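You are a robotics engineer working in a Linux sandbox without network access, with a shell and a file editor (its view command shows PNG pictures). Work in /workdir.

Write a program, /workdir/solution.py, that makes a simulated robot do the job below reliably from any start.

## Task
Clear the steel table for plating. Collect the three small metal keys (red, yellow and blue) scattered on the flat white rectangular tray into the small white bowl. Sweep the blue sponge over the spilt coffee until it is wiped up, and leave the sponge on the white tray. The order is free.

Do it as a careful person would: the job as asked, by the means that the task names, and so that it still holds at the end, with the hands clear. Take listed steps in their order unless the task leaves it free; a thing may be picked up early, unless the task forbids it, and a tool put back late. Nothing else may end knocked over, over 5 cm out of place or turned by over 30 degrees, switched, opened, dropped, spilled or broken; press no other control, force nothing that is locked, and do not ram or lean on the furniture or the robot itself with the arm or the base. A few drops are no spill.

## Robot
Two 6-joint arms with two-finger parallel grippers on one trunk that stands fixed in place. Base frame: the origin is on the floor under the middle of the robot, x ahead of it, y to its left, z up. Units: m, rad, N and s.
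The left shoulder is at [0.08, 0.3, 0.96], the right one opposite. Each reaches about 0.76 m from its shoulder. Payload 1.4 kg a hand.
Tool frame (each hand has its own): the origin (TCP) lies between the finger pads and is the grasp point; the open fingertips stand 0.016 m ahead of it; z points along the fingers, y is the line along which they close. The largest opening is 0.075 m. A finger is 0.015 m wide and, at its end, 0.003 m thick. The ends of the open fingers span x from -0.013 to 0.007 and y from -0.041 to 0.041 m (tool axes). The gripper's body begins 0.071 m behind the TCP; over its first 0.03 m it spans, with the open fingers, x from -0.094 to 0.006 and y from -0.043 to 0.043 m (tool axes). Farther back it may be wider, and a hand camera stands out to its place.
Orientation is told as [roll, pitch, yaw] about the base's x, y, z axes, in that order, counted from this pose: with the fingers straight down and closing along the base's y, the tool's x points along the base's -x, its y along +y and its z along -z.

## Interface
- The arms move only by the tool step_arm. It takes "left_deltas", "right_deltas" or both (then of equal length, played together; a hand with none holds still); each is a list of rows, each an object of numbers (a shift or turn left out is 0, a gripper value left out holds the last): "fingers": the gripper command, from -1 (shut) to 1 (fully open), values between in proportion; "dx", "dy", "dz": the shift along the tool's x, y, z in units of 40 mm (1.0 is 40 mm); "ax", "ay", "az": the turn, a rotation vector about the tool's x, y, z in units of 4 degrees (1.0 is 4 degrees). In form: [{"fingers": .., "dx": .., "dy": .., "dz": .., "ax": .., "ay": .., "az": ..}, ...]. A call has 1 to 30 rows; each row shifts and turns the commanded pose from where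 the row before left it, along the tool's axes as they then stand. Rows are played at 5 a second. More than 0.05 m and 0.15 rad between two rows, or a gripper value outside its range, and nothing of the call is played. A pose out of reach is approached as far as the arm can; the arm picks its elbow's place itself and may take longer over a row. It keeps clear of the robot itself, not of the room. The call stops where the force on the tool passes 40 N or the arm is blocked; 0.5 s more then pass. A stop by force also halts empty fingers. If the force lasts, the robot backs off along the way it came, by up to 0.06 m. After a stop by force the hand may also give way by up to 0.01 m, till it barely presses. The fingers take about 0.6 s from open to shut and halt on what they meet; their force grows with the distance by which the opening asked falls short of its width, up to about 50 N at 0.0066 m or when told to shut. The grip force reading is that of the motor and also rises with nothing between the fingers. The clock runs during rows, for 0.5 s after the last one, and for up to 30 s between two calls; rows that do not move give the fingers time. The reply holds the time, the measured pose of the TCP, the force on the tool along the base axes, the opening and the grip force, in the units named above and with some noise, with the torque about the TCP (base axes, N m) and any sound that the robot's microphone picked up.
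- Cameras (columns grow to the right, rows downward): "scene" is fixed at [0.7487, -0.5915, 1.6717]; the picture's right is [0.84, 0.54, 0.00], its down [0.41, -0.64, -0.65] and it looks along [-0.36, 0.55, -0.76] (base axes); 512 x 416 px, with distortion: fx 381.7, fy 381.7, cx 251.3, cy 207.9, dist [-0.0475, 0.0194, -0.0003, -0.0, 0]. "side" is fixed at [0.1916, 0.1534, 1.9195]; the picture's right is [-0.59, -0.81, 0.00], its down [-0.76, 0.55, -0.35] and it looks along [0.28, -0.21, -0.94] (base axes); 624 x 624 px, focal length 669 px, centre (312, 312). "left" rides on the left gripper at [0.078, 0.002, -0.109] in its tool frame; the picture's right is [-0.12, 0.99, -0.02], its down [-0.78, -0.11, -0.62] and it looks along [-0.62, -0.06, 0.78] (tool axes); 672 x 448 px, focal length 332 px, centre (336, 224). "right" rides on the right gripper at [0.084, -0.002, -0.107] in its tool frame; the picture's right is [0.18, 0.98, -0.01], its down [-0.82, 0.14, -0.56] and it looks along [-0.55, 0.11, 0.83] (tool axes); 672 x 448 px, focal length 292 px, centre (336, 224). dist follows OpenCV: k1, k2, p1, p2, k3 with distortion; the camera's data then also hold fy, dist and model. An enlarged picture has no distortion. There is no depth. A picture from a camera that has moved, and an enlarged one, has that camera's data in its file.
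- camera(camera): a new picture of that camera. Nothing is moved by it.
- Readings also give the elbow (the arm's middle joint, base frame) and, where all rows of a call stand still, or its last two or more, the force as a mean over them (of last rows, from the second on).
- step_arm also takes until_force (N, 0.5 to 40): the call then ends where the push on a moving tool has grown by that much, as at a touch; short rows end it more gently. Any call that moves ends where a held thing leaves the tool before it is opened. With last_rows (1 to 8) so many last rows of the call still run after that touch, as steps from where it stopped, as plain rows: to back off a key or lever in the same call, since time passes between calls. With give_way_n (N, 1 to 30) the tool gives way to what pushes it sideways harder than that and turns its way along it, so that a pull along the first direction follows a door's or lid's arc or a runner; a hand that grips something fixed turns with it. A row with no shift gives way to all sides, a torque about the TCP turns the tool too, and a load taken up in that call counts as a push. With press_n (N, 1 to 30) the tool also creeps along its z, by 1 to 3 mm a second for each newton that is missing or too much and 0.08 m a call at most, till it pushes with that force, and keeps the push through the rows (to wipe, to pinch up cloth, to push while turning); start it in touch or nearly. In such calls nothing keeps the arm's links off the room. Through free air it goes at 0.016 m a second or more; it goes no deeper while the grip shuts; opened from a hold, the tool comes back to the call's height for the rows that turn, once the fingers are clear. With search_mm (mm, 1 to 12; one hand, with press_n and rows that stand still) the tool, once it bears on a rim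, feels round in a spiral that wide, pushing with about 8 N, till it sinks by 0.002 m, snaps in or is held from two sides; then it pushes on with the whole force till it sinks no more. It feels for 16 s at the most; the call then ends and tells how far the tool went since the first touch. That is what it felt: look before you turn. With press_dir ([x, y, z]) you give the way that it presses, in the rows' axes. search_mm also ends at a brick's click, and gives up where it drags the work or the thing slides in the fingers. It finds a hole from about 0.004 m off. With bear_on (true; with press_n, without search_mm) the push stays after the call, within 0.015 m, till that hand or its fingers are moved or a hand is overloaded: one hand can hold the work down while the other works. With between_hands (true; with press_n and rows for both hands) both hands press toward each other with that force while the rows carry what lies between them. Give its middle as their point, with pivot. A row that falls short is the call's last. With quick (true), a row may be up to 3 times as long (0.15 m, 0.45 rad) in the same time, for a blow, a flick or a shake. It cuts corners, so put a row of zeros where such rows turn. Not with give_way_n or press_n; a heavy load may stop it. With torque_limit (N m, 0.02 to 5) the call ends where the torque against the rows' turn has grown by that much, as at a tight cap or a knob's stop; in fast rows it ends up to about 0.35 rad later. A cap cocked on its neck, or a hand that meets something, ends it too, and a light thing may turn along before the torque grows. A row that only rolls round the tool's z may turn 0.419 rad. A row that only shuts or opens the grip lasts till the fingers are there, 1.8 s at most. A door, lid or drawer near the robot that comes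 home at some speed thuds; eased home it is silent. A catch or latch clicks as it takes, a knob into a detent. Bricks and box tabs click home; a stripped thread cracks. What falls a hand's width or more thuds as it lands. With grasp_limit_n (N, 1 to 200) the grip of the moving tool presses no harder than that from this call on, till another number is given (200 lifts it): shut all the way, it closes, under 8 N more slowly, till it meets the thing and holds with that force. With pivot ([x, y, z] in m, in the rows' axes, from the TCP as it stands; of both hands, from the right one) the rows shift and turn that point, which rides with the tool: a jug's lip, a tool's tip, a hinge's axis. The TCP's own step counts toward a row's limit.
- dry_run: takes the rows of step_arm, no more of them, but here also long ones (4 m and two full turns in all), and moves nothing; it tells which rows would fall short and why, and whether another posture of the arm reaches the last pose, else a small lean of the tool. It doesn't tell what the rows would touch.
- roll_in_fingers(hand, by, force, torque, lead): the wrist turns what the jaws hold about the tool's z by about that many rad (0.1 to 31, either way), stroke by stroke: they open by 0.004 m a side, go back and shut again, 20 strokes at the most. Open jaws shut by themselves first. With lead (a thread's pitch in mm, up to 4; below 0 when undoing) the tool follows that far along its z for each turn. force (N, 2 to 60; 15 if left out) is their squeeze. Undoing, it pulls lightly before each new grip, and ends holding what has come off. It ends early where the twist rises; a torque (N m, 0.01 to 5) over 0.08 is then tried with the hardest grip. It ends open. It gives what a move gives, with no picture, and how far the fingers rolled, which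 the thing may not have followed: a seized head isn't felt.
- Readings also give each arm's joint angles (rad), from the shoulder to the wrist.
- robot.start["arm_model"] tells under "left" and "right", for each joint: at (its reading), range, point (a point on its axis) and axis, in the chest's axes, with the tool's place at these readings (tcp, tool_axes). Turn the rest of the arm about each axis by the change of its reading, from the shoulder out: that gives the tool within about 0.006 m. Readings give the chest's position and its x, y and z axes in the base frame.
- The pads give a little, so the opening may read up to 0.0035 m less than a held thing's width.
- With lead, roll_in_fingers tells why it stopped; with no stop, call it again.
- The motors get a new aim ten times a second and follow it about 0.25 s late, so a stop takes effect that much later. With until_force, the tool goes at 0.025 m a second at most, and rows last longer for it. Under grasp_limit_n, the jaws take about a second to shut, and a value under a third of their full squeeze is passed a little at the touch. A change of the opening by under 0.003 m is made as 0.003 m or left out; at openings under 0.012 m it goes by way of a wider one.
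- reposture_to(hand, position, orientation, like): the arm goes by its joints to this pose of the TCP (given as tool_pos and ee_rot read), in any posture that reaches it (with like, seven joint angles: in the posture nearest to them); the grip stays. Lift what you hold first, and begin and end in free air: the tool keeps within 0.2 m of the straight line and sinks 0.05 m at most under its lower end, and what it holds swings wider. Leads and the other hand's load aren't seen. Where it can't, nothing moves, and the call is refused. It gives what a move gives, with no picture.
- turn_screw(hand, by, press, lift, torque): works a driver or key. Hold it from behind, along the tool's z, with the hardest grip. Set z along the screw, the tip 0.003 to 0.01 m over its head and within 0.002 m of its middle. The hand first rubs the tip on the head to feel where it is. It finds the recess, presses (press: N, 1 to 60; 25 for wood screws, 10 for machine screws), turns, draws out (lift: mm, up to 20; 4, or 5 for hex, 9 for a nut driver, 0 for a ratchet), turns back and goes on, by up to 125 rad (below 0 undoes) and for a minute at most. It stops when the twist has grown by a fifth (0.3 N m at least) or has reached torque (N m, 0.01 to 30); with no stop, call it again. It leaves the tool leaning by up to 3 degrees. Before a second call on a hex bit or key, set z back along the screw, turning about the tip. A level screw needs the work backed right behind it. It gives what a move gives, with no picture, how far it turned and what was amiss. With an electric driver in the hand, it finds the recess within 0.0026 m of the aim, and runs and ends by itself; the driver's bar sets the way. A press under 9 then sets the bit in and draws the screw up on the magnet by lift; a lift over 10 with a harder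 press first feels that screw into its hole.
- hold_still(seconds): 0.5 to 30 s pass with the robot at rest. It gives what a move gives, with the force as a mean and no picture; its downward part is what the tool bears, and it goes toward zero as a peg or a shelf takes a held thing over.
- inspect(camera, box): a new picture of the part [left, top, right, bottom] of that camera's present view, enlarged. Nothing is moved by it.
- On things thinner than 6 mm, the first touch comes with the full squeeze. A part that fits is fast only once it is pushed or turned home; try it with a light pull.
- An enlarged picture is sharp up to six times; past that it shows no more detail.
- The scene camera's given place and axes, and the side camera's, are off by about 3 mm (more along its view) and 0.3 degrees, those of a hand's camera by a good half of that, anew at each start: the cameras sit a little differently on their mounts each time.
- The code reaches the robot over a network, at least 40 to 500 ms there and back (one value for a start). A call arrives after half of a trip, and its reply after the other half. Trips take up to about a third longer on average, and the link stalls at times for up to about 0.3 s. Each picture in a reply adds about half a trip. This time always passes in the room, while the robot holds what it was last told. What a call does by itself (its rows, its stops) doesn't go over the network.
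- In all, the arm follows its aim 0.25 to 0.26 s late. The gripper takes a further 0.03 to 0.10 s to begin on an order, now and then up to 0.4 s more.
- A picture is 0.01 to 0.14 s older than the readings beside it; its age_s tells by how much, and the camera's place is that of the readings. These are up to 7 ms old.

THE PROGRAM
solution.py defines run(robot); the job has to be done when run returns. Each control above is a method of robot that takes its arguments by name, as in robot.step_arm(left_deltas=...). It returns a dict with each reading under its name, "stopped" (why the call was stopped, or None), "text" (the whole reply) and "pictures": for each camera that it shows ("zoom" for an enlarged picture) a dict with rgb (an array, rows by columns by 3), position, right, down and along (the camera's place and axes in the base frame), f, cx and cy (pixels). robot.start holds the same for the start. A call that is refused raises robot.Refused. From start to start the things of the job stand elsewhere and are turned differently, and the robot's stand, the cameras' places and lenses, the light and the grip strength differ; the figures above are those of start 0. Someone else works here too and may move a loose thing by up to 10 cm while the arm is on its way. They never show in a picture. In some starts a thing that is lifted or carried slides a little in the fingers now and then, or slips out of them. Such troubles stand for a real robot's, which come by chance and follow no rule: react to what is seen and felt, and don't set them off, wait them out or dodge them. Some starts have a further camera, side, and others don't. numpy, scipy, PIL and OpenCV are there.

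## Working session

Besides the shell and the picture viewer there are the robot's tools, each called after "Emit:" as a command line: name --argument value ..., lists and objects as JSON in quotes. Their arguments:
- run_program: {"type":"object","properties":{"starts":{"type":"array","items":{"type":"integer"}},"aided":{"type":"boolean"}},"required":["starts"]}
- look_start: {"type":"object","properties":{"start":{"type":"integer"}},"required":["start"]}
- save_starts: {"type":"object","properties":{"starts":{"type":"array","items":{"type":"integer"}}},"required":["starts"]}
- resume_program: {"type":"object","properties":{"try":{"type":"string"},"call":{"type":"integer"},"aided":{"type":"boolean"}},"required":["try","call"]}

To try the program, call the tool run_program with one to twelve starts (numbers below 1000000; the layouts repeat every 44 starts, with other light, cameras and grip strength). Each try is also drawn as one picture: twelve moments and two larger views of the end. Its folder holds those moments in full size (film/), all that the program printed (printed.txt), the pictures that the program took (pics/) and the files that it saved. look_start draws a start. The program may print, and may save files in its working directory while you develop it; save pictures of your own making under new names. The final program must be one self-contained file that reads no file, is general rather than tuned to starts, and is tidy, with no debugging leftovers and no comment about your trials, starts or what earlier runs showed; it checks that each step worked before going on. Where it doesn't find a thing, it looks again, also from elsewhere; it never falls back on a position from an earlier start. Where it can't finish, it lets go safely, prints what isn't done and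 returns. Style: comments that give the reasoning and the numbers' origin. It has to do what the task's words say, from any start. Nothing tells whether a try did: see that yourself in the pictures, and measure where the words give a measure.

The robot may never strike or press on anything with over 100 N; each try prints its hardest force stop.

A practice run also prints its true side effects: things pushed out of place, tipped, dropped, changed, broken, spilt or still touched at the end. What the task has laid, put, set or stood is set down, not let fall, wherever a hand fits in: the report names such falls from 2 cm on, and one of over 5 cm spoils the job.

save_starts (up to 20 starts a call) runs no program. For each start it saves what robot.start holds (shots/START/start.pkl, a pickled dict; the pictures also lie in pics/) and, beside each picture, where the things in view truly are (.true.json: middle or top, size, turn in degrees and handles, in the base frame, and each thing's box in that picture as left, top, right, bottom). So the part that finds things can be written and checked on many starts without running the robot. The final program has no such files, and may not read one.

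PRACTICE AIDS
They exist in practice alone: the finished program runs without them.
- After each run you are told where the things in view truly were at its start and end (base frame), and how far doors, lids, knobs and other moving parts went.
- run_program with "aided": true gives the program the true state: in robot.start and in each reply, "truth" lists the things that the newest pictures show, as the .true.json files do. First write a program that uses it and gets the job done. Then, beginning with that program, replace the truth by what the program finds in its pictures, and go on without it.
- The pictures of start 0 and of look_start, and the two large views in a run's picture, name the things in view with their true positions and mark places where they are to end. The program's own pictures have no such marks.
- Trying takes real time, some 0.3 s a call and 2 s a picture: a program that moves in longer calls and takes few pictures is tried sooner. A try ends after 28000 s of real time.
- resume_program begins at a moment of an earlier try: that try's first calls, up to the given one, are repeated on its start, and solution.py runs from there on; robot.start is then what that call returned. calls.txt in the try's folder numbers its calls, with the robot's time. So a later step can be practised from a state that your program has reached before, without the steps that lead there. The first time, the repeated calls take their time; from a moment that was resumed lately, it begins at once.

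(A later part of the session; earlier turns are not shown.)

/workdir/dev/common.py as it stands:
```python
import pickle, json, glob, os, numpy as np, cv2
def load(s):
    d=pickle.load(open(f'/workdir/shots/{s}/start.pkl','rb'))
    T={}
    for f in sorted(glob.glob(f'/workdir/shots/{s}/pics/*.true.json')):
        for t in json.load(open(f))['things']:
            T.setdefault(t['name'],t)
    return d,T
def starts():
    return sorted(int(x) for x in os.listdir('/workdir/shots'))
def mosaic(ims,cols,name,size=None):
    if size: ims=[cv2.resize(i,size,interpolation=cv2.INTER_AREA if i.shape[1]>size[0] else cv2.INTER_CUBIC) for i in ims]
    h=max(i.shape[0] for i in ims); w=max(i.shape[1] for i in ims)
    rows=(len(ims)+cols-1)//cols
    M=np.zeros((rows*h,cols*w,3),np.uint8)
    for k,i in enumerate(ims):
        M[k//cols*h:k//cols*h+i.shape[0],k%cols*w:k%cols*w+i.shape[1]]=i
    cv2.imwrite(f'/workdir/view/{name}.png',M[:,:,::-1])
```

Emit:
run_program --starts '[1,2,5,11,13,17,18,21,22,25,26,31]' --aided true

```text
start 1: the program ran to its end; ended at 27 s after 21 calls; force stops 0; side effects: none; picture: runs/005_start1/film.png
truly, at the start (base frame, m): van key middle [0.647, -0.034, 0.895], turned -142.0 degrees; soup bowl middle [0.739, -0.336, 0.914], turned -106.0 degrees; gas key middle [0.58, -0.096, 0.895], turned -38.0 degrees; gate key middle [0.622, -0.119, 0.895], turned -6.0 degrees; blue sponge middle [0.545, 0.217, 0.904]; flat white tray middle [0.645, -0.05, 0.892], turned -5.0 degrees; plating table left drawer middle [0.568, -0.315, 0.748], slid to 0.0 (shut 0.0, open 0.4); dinner plate middle [0.524, -0.569, 0.895], turned -81.0 degrees; dinner plate middle [0.524, -0.569, 0.901], turned -81.0 degrees; dinner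 plate middle [0.524, -0.569, 0.908], turned -81.0 degrees; dinner plate middle [0.524, -0.569, 0.914], turned -81.0 degrees; dinner plate middle [0.524, -0.569, 0.921], turned -81.0 degrees; dinner plate middle [0.524, -0.569, 0.927], turned -81.0 degrees; onion middle [0.432, 0.495, 0.551], turned -132.0 degrees; onion middle [0.526, 0.5, 0.551], turned -171.0 degrees; onion middle [0.429, 0.567, 0.551], turned -79.0 degrees
truly, at the end (base frame, m): van key middle [0.647, -0.034, 0.895], turned -142.0 degrees; soup bowl middle [0.739, -0.336, 0.914], turned -106.0 degrees; gas key middle [0.58, -0.096, 0.895], turned -38.0 degrees; gate key middle [0.622, -0.119, 0.895], turned -6.0 degrees; blue sponge middle [0.545, 0.217, 0.904]; flat white tray middle [0.645, -0.05, 0.892], turned -5.0 degrees; plating table left drawer middle [0.568, -0.315, 0.748], slid to 0.0 (shut 0.0, open 0.4); dinner plate middle [0.524, -0.569, 0.927], turned -81.0 degrees; dinner plate middle [0.524, -0.569, 0.921], turned -81.0 degrees; dinner plate middle [0.524, -0.569, 0.914], turned -81.0 degrees; dinner plate middle [0.524, -0.569, 0.908], turned -81.0 degrees; dinner plate middle [0.524, -0.569, 0.901], turned -81.0 degrees; dinner plate middle [0.524, -0.569, 0.895], turned -81.0 degrees; dinner plate middle [1.07, -0.293, 0.94], turned -132.0 degrees; dinner plate middle [1.07, -0.293, 0.934], turned -132.0 degrees; dinner plate middle [1.07, -0.293, 0.927], turned -132.0 degrees
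truly, parts that move: plating table left drawer slides from 0 (shut) to 400 (open) mm: 0 at the start, 0 to 0 on the way, 0 at the end

start 2: the program ran to its end; ended at 25 s after 21 calls; force stops 0; side effects: none; picture: runs/005_start2/film.png
truly, at the start (base frame, m): van key middle [0.458, -0.036, 0.884], turned -154.0 degrees; soup bowl middle [0.514, -0.222, 0.904], turned 175.0 degrees; gas key middle [0.52, 0.056, 0.884], turned -169.0 degrees; gate key middle [0.523, -0.061, 0.884], turned -1.0 degrees; blue sponge middle [0.495, 0.379, 0.893]; flat white tray middle [0.521, 0.016, 0.882], turned 6.0 degrees; spoon middle [0.515, -0.146, 0.707], turned -86.0 degrees; dinner plate middle [0.585, -0.438, 0.891], turned -28.0 degrees; dinner plate middle [0.585, -0.438, 0.884], turned -28.0 degrees; dinner plate middle [0.585, -0.438, 0.897], turned -28.0 degrees; dinner plate middle [0.585, -0.438, 0.904], turned -28.0 degrees; dinner plate middle [0.585, -0.438, 0.91], turned -28.0 degrees; dinner plate middle [0.585, -0.438, 0.917], turned -28.0 degrees; plating table left drawer middle [0.545, -0.149, 0.737], slid to 0.0556 (shut 0.0, open 0.4); spoon middle [0.565, -0.139, 0.707], turned -85.0 degrees
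truly, at the end (base frame, m): van key middle [0.458, -0.036, 0.884], turned -154.0 degrees; soup bowl middle [0.514, -0.222, 0.904], turned 175.0 degrees; gas key middle [0.52, 0.056, 0.884], turned -169.0 degrees; gate key middle [0.523, -0.061, 0.884], turned -1.0 degrees; blue sponge middle [0.495, 0.379, 0.893]; flat white tray middle [0.521, 0.016, 0.882], turned 6.0 degrees; dinner plate middle [0.585, -0.438, 0.917], turned -28.0 degrees; dinner plate middle [0.585, -0.438, 0.91], turned -28.0 degrees; dinner plate middle [0.585, -0.438, 0.904], turned -28.0 degrees; dinner plate middle [0.585, -0.438, 0.897], turned -28.0 degrees; dinner plate middle [0.585, -0.438, 0.891], turned -28.0 degrees; dinner plate middle [0.585, -0.438, 0.884], turned -28.0 degrees; plating table left drawer middle [0.545, -0.149, 0.737], slid to 0.0556 (shut 0.0, open 0.4); water bottle middle [0.8, 0.623, 1.04], turned -125.0 degrees; lid middle [0.8, 0.623, 1.119], turned -125.0 degrees
truly, parts that move: plating table left drawer slides from 0 (shut) to 400 (open) mm: 55.6 at the start, 55.6 to 55.6 on the way, 55.6 at the end

start 5: the program ran to its end; ended at 25 s after 21 calls; force stops 0; side effects: none; picture: runs/005_start5/film.png
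truly, at the start (base frame, m): van key middle [0.444, -0.1, 0.887], turned -10.0 degrees; soup bowl middle [0.511, -0.307, 0.907], turned 68.0 degrees; gas key middle [0.473, -0.14, 0.887], turned 2.0 degrees; gate key middle [0.475, -0.035, 0.887], turned -107.0 degrees; blue sponge middle [0.488, 0.296, 0.897]; flat white tray middle [0.487, -0.063, 0.885], turned -2.0 degrees; plating table left drawer middle [0.543, -0.234, 0.741], slid to 0.0 (shut 0.0, open 0.4); dinner plate middle [0.541, -0.554, 0.888], turned -61.0 degrees; dinner plate middle [0.541, -0.554, 0.894], turned -61.0 degrees; dinner plate middle [0.541, -0.554, 0.901], turned -61.0 degrees; dinner plate middle [0.541, -0.554, 0.907], turned -61.0 degrees; dinner plate middle [0.541, -0.554, 0.914], turned -61.0 degrees; dinner plate middle [0.541, -0.554, 0.92], turned -61.0 degrees; onion middle [0.333, 0.566, 0.543], turned -138.0 degrees
truly, at the end (base frame, m): van key middle [0.444, -0.1, 0.887], turned -10.0 degrees; soup bowl middle [0.511, -0.307, 0.907], turned 68.0 degrees; gas key middle [0.473, -0.14, 0.887], turned 2.0 degrees; gate key middle [0.475, -0.035, 0.887], turned -107.0 degrees; blue sponge middle [0.488, 0.296, 0.897]; flat white tray middle [0.487, -0.063, 0.885], turned -2.0 degrees; plating table left drawer middle [0.543, -0.234, 0.741], slid to 0.0 (shut 0.0, open 0.4); dinner plate middle [0.541, -0.554, 0.92], turned -61.0 degrees; dinner plate middle [0.541, -0.554, 0.914], turned -61.0 degrees; dinner plate middle [0.541, -0.554, 0.907], turned -61.0 degrees; dinner plate middle [0.541, -0.554, 0.901], turned -61.0 degrees; dinner plate middle [0.541, -0.554, 0.894], turned -61.0 degrees; dinner plate middle [0.541, -0.554, 0.888], turned -61.0 degrees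; water bottle middle [0.81, 0.544, 1.043], turned -173.0 degrees; lid middle [0.81, 0.544, 1.122], turned -173.0 degrees
truly, parts that move: plating table left drawer slides from 0 (shut) to 400 (open) mm: 0 at the start, 0 to 0 on the way, 0 at the end

start 11: the program ran to its end; ended at 27 s after 21 calls; force stops 0; side effects: none; picture: runs/005_start11/film.png
truly, at the start (base frame, m): van key middle [0.645, -0.067, 0.888], turned -8.0 degrees; soup bowl middle [0.66, -0.238, 0.908], turned 82.0 degrees; gas key middle [0.579, -0.04, 0.888], turned -3.0 degrees; gate key middle [0.628, 0.035, 0.888], turned -169.0 degrees; blue sponge middle [0.501, 0.282, 0.898]; flat white tray middle [0.631, 0.007, 0.886], turned 6.0 degrees; spoon middle [0.505, -0.242, 0.711], turned -90.0 degrees; plating table left drawer middle [0.536, -0.248, 0.742], slid to 0.0354 (shut 0.0, open 0.4); dinner plate middle [0.52, -0.525, 0.889], turned -33.0 degrees; dinner plate middle [0.52, -0.525, 0.895], turned -33.0 degrees; dinner plate middle [0.52, -0.525, 0.902], turned -33.0 degrees; dinner plate middle [0.52, -0.525, 0.908], turned -33.0 degrees; dinner plate middle [0.52, -0.525, 0.915], turned -33.0 degrees; dinner plate middle [0.52, -0.525, 0.921], turned -33.0 degrees; onion middle [0.372, 0.563, 0.544], turned -133.0 degrees
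truly, at the end (base frame, m): van key middle [0.645, -0.067, 0.888], turned -8.0 degrees; soup bowl middle [0.66, -0.238, 0.908], turned 82.0 degrees; gas key middle [0.579, -0.04, 0.888], turned -3.0 degrees; gate key middle [0.628, 0.035, 0.888], turned -169.0 degrees; blue sponge middle [0.501, 0.282, 0.898]; flat white tray middle [0.631, 0.007, 0.886], turned 6.0 degrees; plating table left drawer middle [0.536, -0.248, 0.742], slid to 0.0354 (shut 0.0, open 0.4); dinner plate middle [0.52, -0.525, 0.921], turned -33.0 degrees; dinner plate middle [0.52, -0.525, 0.915], turned -33.0 degrees; dinner plate middle [0.52, -0.525, 0.908], turned -33.0 degrees; dinner plate middle [0.52, -0.525, 0.902], turned -33.0 degrees; dinner plate middle [0.52, -0.525, 0.895], turned -33.0 degrees; dinner plate middle [0.52, -0.525, 0.889], turned -33.0 degrees; water bottle middle [0.816, 0.495, 1.044], turned -150.0 degrees; lid middle [0.816, 0.495, 1.123], turned -150.0 degrees; dinner plate middle [1.074, -0.224, 0.934], turned -80.0 degrees
truly, parts that move: plating table left drawer slides from 0 (shut) to 400 (open) mm: 35.4 at the start, 35.4 to 35.4 on the way, 35.4 at the end

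start 13: the program ran to its end; ended at 27 s after 21 calls; force stops 0; side effects: none; picture: runs/005_start13/film.png
truly, at the start (base frame, m): van key middle [0.489, 0.04, 0.892], turned 2.0 degrees; soup bowl middle [0.571, -0.232, 0.911], turned 93.0 degrees; gas key middle [0.464, 0.124, 0.892], turned 70.0 degrees; gate key middle [0.419, 0.055, 0.892], turned -173.0 degrees; blue sponge middle [0.512, 0.352, 0.901]; flat white tray middle [0.487, 0.094, 0.889], turned 2.0 degrees; spoon middle [0.46, -0.178, 0.714], turned -85.0 degrees; spoon middle [0.508, -0.173, 0.714], turned -88.0 degrees; plating table left drawer middle [0.538, -0.178, 0.745], slid to 0.0636 (shut 0.0, open 0.4); spoon middle [0.558, -0.169, 0.714], turned -87.0 degrees; dinner plate middle [0.669, -0.488, 0.892], turned -31.0 degrees; dinner plate middle [0.669, -0.488, 0.898], turned -31.0 degrees; dinner plate middle [0.669, -0.488, 0.905], turned -31.0 degrees; dinner plate middle [0.669, -0.488, 0.911], turned -31.0 degrees; dinner plate middle [0.669, -0.488, 0.918], turned -31.0 degrees; dinner plate middle [0.669, -0.488, 0.924], turned -31.0 degrees
truly, at the end (base frame, m): van key middle [0.489, 0.04, 0.892], turned 2.0 degrees; soup bowl middle [0.571, -0.232, 0.911], turned 93.0 degrees; gas key middle [0.464, 0.124, 0.892], turned 70.0 degrees; gate key middle [0.419, 0.055, 0.892], turned -173.0 degrees; blue sponge middle [0.512, 0.352, 0.901]; flat white tray middle [0.487, 0.094, 0.889], turned 2.0 degrees; plating table left drawer middle [0.538, -0.178, 0.745], slid to 0.0636 (shut 0.0, open 0.4); dinner plate middle [0.669, -0.488, 0.924], turned -31.0 degrees; dinner plate middle [0.669, -0.488, 0.918], turned -31.0 degrees; dinner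 plate middle [0.669, -0.488, 0.911], turned -31.0 degrees; dinner plate middle [0.669, -0.488, 0.905], turned -31.0 degrees; dinner plate middle [0.669, -0.488, 0.898], turned -31.0 degrees; dinner plate middle [0.669, -0.488, 0.892], turned -31.0 degrees; water bottle middle [0.828, 0.611, 1.047], turned 175.0 degrees; lid middle [0.828, 0.611, 1.127], turned 175.0 degrees
truly, parts that move: plating table left drawer slides from 0 (shut) to 400 (open) mm: 63.6 at the start, 63.6 to 63.6 on the way, 63.6 at the end

start 17: the program ran to its end; ended at 25 s after 21 calls; force stops 0; side effects: none; picture: runs/005_start17/film.png
truly, at the start (base frame, m): van key middle [0.504, -0.199, 0.883], turned -22.0 degrees; soup bowl middle [0.461, -0.351, 0.903], turned -100.0 degrees; gas key middle [0.513, -0.102, 0.883], turned -165.0 degrees; gate key middle [0.44, -0.175, 0.883], turned 170.0 degrees; blue sponge middle [0.535, 0.232, 0.892]; flat white tray middle [0.504, -0.129, 0.881], turned -4.0 degrees; plating table left drawer middle [0.546, -0.3, 0.736], slid to 0.0 (shut 0.0, open 0.4); dinner plate middle [0.5, -0.623, 0.89], turned -83.0 degrees; dinner plate middle [0.5, -0.623, 0.883], turned -83.0 degrees; dinner plate middle [0.5, -0.623, 0.896], turned -83.0 degrees; dinner plate middle [0.5, -0.623, 0.903], turned -83.0 degrees; dinner plate middle [0.5, -0.623, 0.909], turned -83.0 degrees; dinner plate middle [0.5, -0.623, 0.916], turned -83.0 degrees; onion middle [0.438, 0.526, 0.539], turned -139.0 degrees; onion middle [0.533, 0.519, 0.539], turned -178.0 degrees
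truly, at the end (base frame, m): van key middle [0.504, -0.199, 0.883], turned -22.0 degrees; soup bowl middle [0.461, -0.351, 0.903], turned -100.0 degrees; gas key middle [0.513, -0.102, 0.883], turned -165.0 degrees; gate key middle [0.44, -0.175, 0.883], turned 170.0 degrees; blue sponge middle [0.535, 0.232, 0.892]; flat white tray middle [0.504, -0.129, 0.881], turned -4.0 degrees; plating table left drawer middle [0.546, -0.3, 0.736], slid to 0.0 (shut 0.0, open 0.4); dinner plate middle [0.5, -0.623, 0.916], turned -83.0 degrees; dinner plate middle [0.5, -0.623, 0.909], turned -83.0 degrees; dinner plate middle [0.5, -0.623, 0.903], turned -83.0 degrees; dinner plate middle [0.5, -0.623, 0.896], turned -83.0 degrees; dinner plate middle [0.5, -0.623, 0.89], turned -83.0 degrees; dinner plate middle [0.5, -0.623, 0.883], turned -83.0 degrees; water bottle middle [0.916, 0.41, 1.039], turned -155.0 degrees
truly, parts that move: plating table left drawer slides from 0 (shut) to 400 (open) mm: 0 at the start, 0 to 0 on the way, 0 at the end

start 18: the program ran to its end; ended at 31 s after 21 calls; force stops 0; side effects: none; picture: runs/005_start18/film.png
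truly, at the start (base frame, m): van key middle [0.462, -0.117, 0.897], turned 18.0 degrees; soup bowl middle [0.555, -0.293, 0.917], turned 90.0 degrees; gas key middle [0.406, -0.072, 0.897], turned 8.0 degrees; gate key middle [0.447, -0.021, 0.897], turned -116.0 degrees; blue sponge middle [0.476, 0.3, 0.906]; flat white tray middle [0.479, -0.036, 0.895], turned 2.0 degrees; spoon middle [0.379, -0.225, 0.72], turned -89.0 degrees; spoon middle [0.427, -0.224, 0.72], turned -92.0 degrees; plating table left drawer middle [0.457, -0.23, 0.75], slid to 0.075 (shut 0.0, open 0.4); spoon middle [0.477, -0.222, 0.72], turned -90.0 degrees; dinner plate middle [0.486, -0.501, 0.897], turned -58.0 degrees; dinner plate middle [0.486, -0.501, 0.904], turned -58.0 degrees; dinner plate middle [0.486, -0.501, 0.91], turned -58.0 degrees; dinner plate middle [0.486, -0.501, 0.917], turned -58.0 degrees; dinner plate middle [0.486, -0.501, 0.923], turned -58.0 degrees; dinner plate middle [0.486, -0.501, 0.93], turned -58.0 degrees
truly, at the end (base frame, m): van key middle [0.462, -0.117, 0.897], turned 18.0 degrees; soup bowl middle [0.609, -0.287, 0.917], turned 89.0 degrees; gas key middle [0.406, -0.072, 0.897], turned 8.0 degrees; gate key middle [0.447, -0.021, 0.897], turned -116.0 degrees; blue sponge middle [0.476, 0.3, 0.906]; flat white tray middle [0.479, -0.036, 0.895], turned 2.0 degrees; dinner plate middle [0.486, -0.501, 0.93], turned -58.0 degrees; dinner plate middle [0.486, -0.501, 0.923], turned -58.0 degrees; dinner plate middle [0.486, -0.501, 0.917], turned -58.0 degrees; dinner plate middle [0.486, -0.501, 0.91], turned -58.0 degrees; dinner plate middle [0.486, -0.501, 0.904], turned -58.0 degrees; dinner plate middle [0.486, -0.501, 0.897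], turned -58.0 degrees; plating table left drawer middle [0.457, -0.23, 0.75], slid to 0.075 (shut 0.0, open 0.4); spoon middle [0.379, -0.225, 0.72], turned -89.0 degrees; water bottle middle [0.805, 0.535, 1.053], turned -165.0 degrees; lid middle [0.805, 0.535, 1.132], turned -165.0 degrees
truly, parts that move: plating table left drawer slides from 0 (shut) to 400 (open) mm: 75 at the start, 75 to 75 on the way, 75 at the end

start 21: the program ran to its end; ended at 27 s after 20 calls; force stops 0; side effects: none; picture: runs/005_start21/film.png
truly, at the start (base frame, m): van key middle [0.571, 0.087, 0.898], turned 5.0 degrees; soup bowl middle [0.652, -0.113, 0.918], turned -31.0 degrees; gas key middle [0.527, 0.091, 0.898], turned 10.0 degrees; gate key middle [0.56, 0.193, 0.898], turned 10.0 degrees; blue sponge middle [0.4, 0.439, 0.908]; flat white tray middle [0.569, 0.156, 0.896], turned 10.0 degrees; dinner plate middle [0.57, -0.354, 0.899], turned -131.0 degrees; dinner plate middle [0.57, -0.354, 0.905], turned -131.0 degrees; dinner plate middle [0.57, -0.354, 0.912], turned -131.0 degrees; dinner plate middle [0.57, -0.354, 0.918], turned -131.0 degrees; dinner plate middle [0.57, -0.354, 0.925], turned -131.0 degrees; dinner plate middle [0.57, -0.354, 0.931], turned -131.0 degrees; plating table left drawer middle [0.505, -0.083, 0.752], slid to 0.0 (shut 0.0, open 0.4); plating table right drawer middle [0.554, -0.581, 0.752], slid to 0.0 (shut 0.0, open 0.4)
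truly, at the end (base frame, m): van key middle [0.571, 0.087, 0.898], turned 5.0 degrees; soup bowl middle [0.652, -0.113, 0.918], turned -31.0 degrees; gas key middle [0.527, 0.091, 0.898], turned 10.0 degrees; gate key middle [0.56, 0.193, 0.898], turned 10.0 degrees; blue sponge middle [0.4, 0.439, 0.908]; flat white tray middle [0.569, 0.156, 0.896], turned 10.0 degrees; dinner plate middle [0.57, -0.354, 0.931], turned -131.0 degrees; dinner plate middle [0.57, -0.354, 0.925], turned -131.0 degrees; dinner plate middle [0.57, -0.354, 0.918], turned -131.0 degrees; dinner plate middle [0.57, -0.354, 0.912], turned -131.0 degrees; dinner plate middle [0.57, -0.354, 0.905], turned -131.0 degrees; dinner plate middle [0.57, -0.354, 0.899], turned -131.0 degrees; plating table left drawer middle [0.505, -0.083, 0.752], slid to 0.0 (shut 0.0, open 0.4); dinner plate middle [0.93, -0.038, 0.944], turned -95.0 degrees; dinner plate middle [0.93, -0.038, 0.938], turned -95.0 degrees; dinner plate middle [0.93, -0.038, 0.931], turned -95.0 degrees
truly, parts that move: plating table left drawer slides from 0 (shut) to 400 (open) mm: 0 at the start, 0 to 0 on the way, 0 at the end; plating table right drawer slides from 0 (shut) to 400 (open) mm: 0 at the start, 0 to 0 on the way, 0 at the end

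start 22: the program ran to its end; ended at 34 s after 21 calls; force stops 0; side effects: none; picture: runs/005_start22/film.png
truly, at the start (base frame, m): van key middle [0.584, -0.043, 0.879], turned 9.0 degrees; soup bowl middle [0.655, -0.233, 0.898], turned 106.0 degrees; gas key middle [0.518, -0.013, 0.879], turned 40.0 degrees; gate key middle [0.523, 0.073, 0.879], turned 90.0 degrees; blue sponge middle [0.485, 0.286, 0.888]; flat white tray middle [0.559, 0.027, 0.876], turned 18.0 degrees; plating table left drawer middle [0.533, -0.244, 0.732], slid to 0.0 (shut 0.0, open 0.4); dinner plate middle [0.524, -0.586, 0.885], turned -89.0 degrees; dinner plate middle [0.524, -0.586, 0.892], turned -89.0 degrees; dinner plate middle [0.524, -0.586, 0.879], turned -89.0 degrees; dinner plate middle [0.524, -0.586, 0.898], turned -89.0 degrees; dinner plate middle [0.524, -0.586, 0.905], turned -89.0 degrees; dinner plate middle [0.524, -0.586, 0.911], turned -89.0 degrees
truly, at the end (base frame, m): van key middle [0.584, -0.043, 0.879], turned 9.0 degrees; soup bowl middle [0.655, -0.233, 0.898], turned 106.0 degrees; gas key middle [0.518, -0.013, 0.879], turned 40.0 degrees; gate key middle [0.523, 0.073, 0.879], turned 90.0 degrees; blue sponge middle [0.485, 0.286, 0.888]; flat white tray middle [0.559, 0.027, 0.876], turned 18.0 degrees; plating table left drawer middle [0.533, -0.244, 0.732], slid to 0.0 (shut 0.0, open 0.4); dinner plate middle [0.997, -0.253, 0.924], turned -48.0 degrees; dinner plate middle [0.997, -0.253, 0.918], turned -48.0 degrees; dinner plate middle [0.997, -0.253, 0.911], turned -48.0 degrees; dinner plate middle [0.997, -0.253, 0.905], turned -48.0 degrees; dinner plate middle [0.997, -0.253, 0.898], turned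 -48.0 degrees; dinner plate middle [0.997, -0.253, 0.892], turned -48.0 degrees; dinner plate middle [0.997, -0.253, 0.885], turned -48.0 degrees; dinner plate middle [0.997, -0.253, 0.879], turned -48.0 degrees; water bottle middle [0.834, 0.512, 1.034], turned -107.0 degrees
truly, parts that move: plating table left drawer slides from 0 (shut) to 400 (open) mm: 0 at the start, 0 to 0 on the way, 0 at the end

start 25: the program ran to its end; ended at 22 s after 19 calls; force stops 0; side effects: none; picture: runs/005_start25/film.png
truly, at the start (base frame, m): van key middle [0.453, 0.491, 0.887], turned -132.0 degrees; soup bowl middle [0.622, 0.193, 0.906], turned 31.0 degrees; gas key middle [0.518, 0.405, 0.887], turned 48.0 degrees; gate key middle [0.468, 0.384, 0.887], turned -136.0 degrees; blue sponge middle [0.203, 0.582, 0.896]; flat white tray middle [0.487, 0.456, 0.884], turned 44.0 degrees
truly, at the end (base frame, m): van key middle [0.453, 0.491, 0.887], turned -132.0 degrees; soup bowl middle [0.623, 0.279, 0.906], turned 30.0 degrees; gas key middle [0.518, 0.405, 0.887], turned 48.0 degrees; gate key middle [0.468, 0.384, 0.887], turned -136.0 degrees; blue sponge middle [0.203, 0.582, 0.896]; flat white tray middle [0.487, 0.456, 0.884], turned 44.0 degrees; plating table left drawer middle [0.584, 0.21, 0.74], slid to 0.0 (shut 0.0, open 0.4); dinner plate middle [0.807, -0.008, 0.919], turned -105.0 degrees; dinner plate middle [0.807, -0.008, 0.913], turned -105.0 degrees; dinner plate middle [0.807, -0.008, 0.906], turned -105.0 degrees; dinner plate middle [0.807, -0.008, 0.9], turned -105.0 degrees; dinner plate middle [0.807, -0.008, 0.893], turned -105.0 degrees; dinner plate middle [0.807, -0.008, 0.887], turned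 -105.0 degrees; dinner plate middle [0.883, 0.54, 0.932], turned -49.0 degrees; dinner plate middle [0.883, 0.54, 0.926], turned -49.0 degrees; dinner plate middle [0.883, 0.54, 0.919], turned -49.0 degrees
truly, parts that move: plating table left drawer slides from 0 (shut) to 400 (open) mm: 0 at the start, 0 to 0 on the way, 0 at the end

start 26: the program ran to its end; ended at 34 s after 21 calls; force stops 0; side effects: none; picture: runs/005_start26/film.png
truly, at the start (base frame, m): van key middle [0.686, 0.059, 0.888], turned -120.0 degrees; soup bowl middle [0.775, -0.274, 0.907], turned -107.0 degrees; gas key middle [0.635, -0.015, 0.888], turned 141.0 degrees; gate key middle [0.646, -0.068, 0.888], turned 130.0 degrees; blue sponge middle [0.531, 0.275, 0.897]; flat white tray middle [0.681, 0.004, 0.885], turned -13.0 degrees; spoon middle [0.41, -0.241, 0.71], turned -94.0 degrees; spoon middle [0.458, -0.244, 0.71], turned -97.0 degrees; plating table left drawer middle [0.487, -0.253, 0.741], slid to 0.0521 (shut 0.0, open 0.4); dinner plate middle [0.495, -0.517, 0.888], turned -117.0 degrees; dinner plate middle [0.495, -0.517, 0.894], turned -117.0 degrees; dinner plate middle [0.495, -0.517, 0.901], turned -117.0 degrees; dinner plate middle [0.495, -0.517, 0.907], turned -117.0 degrees; dinner plate middle [0.495, -0.517, 0.914], turned -117.0 degrees; dinner plate middle [0.495, -0.517, 0.92], turned -117.0 degrees
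truly, at the end (base frame, m): van key middle [0.686, 0.059, 0.888], turned -120.0 degrees; soup bowl middle [0.775, -0.274, 0.907], turned -107.0 degrees; gas key middle [0.635, -0.015, 0.888], turned 141.0 degrees; gate key middle [0.646, -0.068, 0.888], turned 130.0 degrees; blue sponge middle [0.531, 0.275, 0.897]; flat white tray middle [0.681, 0.004, 0.885], turned -13.0 degrees; dinner plate middle [1.04, -0.294, 0.933], turned -60.0 degrees; dinner plate middle [1.04, -0.294, 0.927], turned -60.0 degrees; dinner plate middle [1.04, -0.294, 0.92], turned -60.0 degrees; dinner plate middle [1.04, -0.294, 0.914], turned -60.0 degrees; dinner plate middle [1.04, -0.294, 0.907], turned -60.0 degrees; dinner plate middle [1.04, -0.294, 0.901], turned -60.0 degrees; dinner plate middle [1.04, -0.294, 0.894], turned -60.0 degrees; dinner plate middle [1.04, -0.294, 0.888], turned -60.0 degrees; water bottle middle [0.884, 0.455, 1.043], turned 176.0 degrees; plating table left drawer middle [0.487, -0.253, 0.741], slid to 0.0521 (shut 0.0, open 0.4)
truly, parts that move: plating table left drawer slides from 0 (shut) to 400 (open) mm: 52.1 at the start, 52.1 to 52.1 on the way, 52.1 at the end

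start 31: the program ran to its end; ended at 32 s after 21 calls; force stops 0; side effects: none; picture: runs/005_start31/film.png
truly, at the start (base frame, m): van key middle [0.571, -0.087, 0.885], turned -7.0 degrees; soup bowl middle [0.556, -0.252, 0.905], turned 49.0 degrees; gas key middle [0.525, -0.077, 0.885], turned -3.0 degrees; gate key middle [0.553, 0.015, 0.885], turned -165.0 degrees; blue sponge middle [0.609, 0.324, 0.894]; flat white tray middle [0.584, -0.02, 0.882], turned -2.0 degrees; plating table left drawer middle [0.639, -0.208, 0.738], slid to 0.0 (shut 0.0, open 0.4); dinner plate middle [0.635, -0.544, 0.892], turned -110.0 degrees; dinner plate middle [0.635, -0.544, 0.885], turned -110.0 degrees; dinner plate middle [0.635, -0.544, 0.898], turned -110.0 degrees; dinner plate middle [0.635, -0.544, 0.905], turned -110.0 degrees; dinner plate middle [0.635, -0.544, 0.911], turned -110.0 degrees; dinner plate middle [0.635, -0.544, 0.917], turned -110.0 degrees
truly, at the end (base frame, m): van key middle [0.571, -0.087, 0.885], turned -7.0 degrees; soup bowl middle [0.556, -0.252, 0.905], turned 49.0 degrees; gas key middle [0.525, -0.077, 0.885], turned -3.0 degrees; gate key middle [0.553, 0.015, 0.885], turned -165.0 degrees; blue sponge middle [0.609, 0.324, 0.894]; flat white tray middle [0.584, -0.02, 0.882], turned -2.0 degrees; plating table left drawer middle [0.639, -0.208, 0.738], slid to 0.0 (shut 0.0, open 0.4); dinner plate middle [0.635, -0.544, 0.917], turned -110.0 degrees; dinner plate middle [0.635, -0.544, 0.911], turned -110.0 degrees; dinner plate middle [0.635, -0.544, 0.905], turned -110.0 degrees; dinner plate middle [0.635, -0.544, 0.898], turned -110.0 degrees; dinner plate middle [0.635, -0.544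, 0.892], turned -110.0 degrees; dinner plate middle [0.635, -0.544, 0.885], turned -110.0 degrees; water bottle middle [1.006, 0.517, 1.04], turned -163.0 degrees
truly, parts that move: plating table left drawer slides from 0 (shut) to 400 (open) mm: 0 at the start, 0 to 0 on the way, 0 at the end
```

```bash
cd /workdir/dev; cat > g.py <<'E'
from common import *
A=[];Bm=[]
for s in (1,2,5,11,13,17,18,21,22,25,26,31):
    L=pickle.load(open(f'../runs/005_start{s}/log.pkl','rb'))
    g=lambda tag:[list(r['pictures'].values())[0]['rgb'] for t,r,c in L if t==tag]
    if s in (1,2,11,18,21,22,26,31): A+=[g('ztray')[-1],g('zbowl')[-1],g('zsponge')[-1]]
    if s in (1,2,18,22,26): Bm+=[g('hsponge')[0],g('hstain')[0],g('hbowl')[0],g('hbowl')[1],g('zbowl2')[0]]
mosaic(A,6,'z',(330,270)); mosaic(Bm,5,'z2',(396,264))
E
python3 g.py
```

```text
(no output)
```

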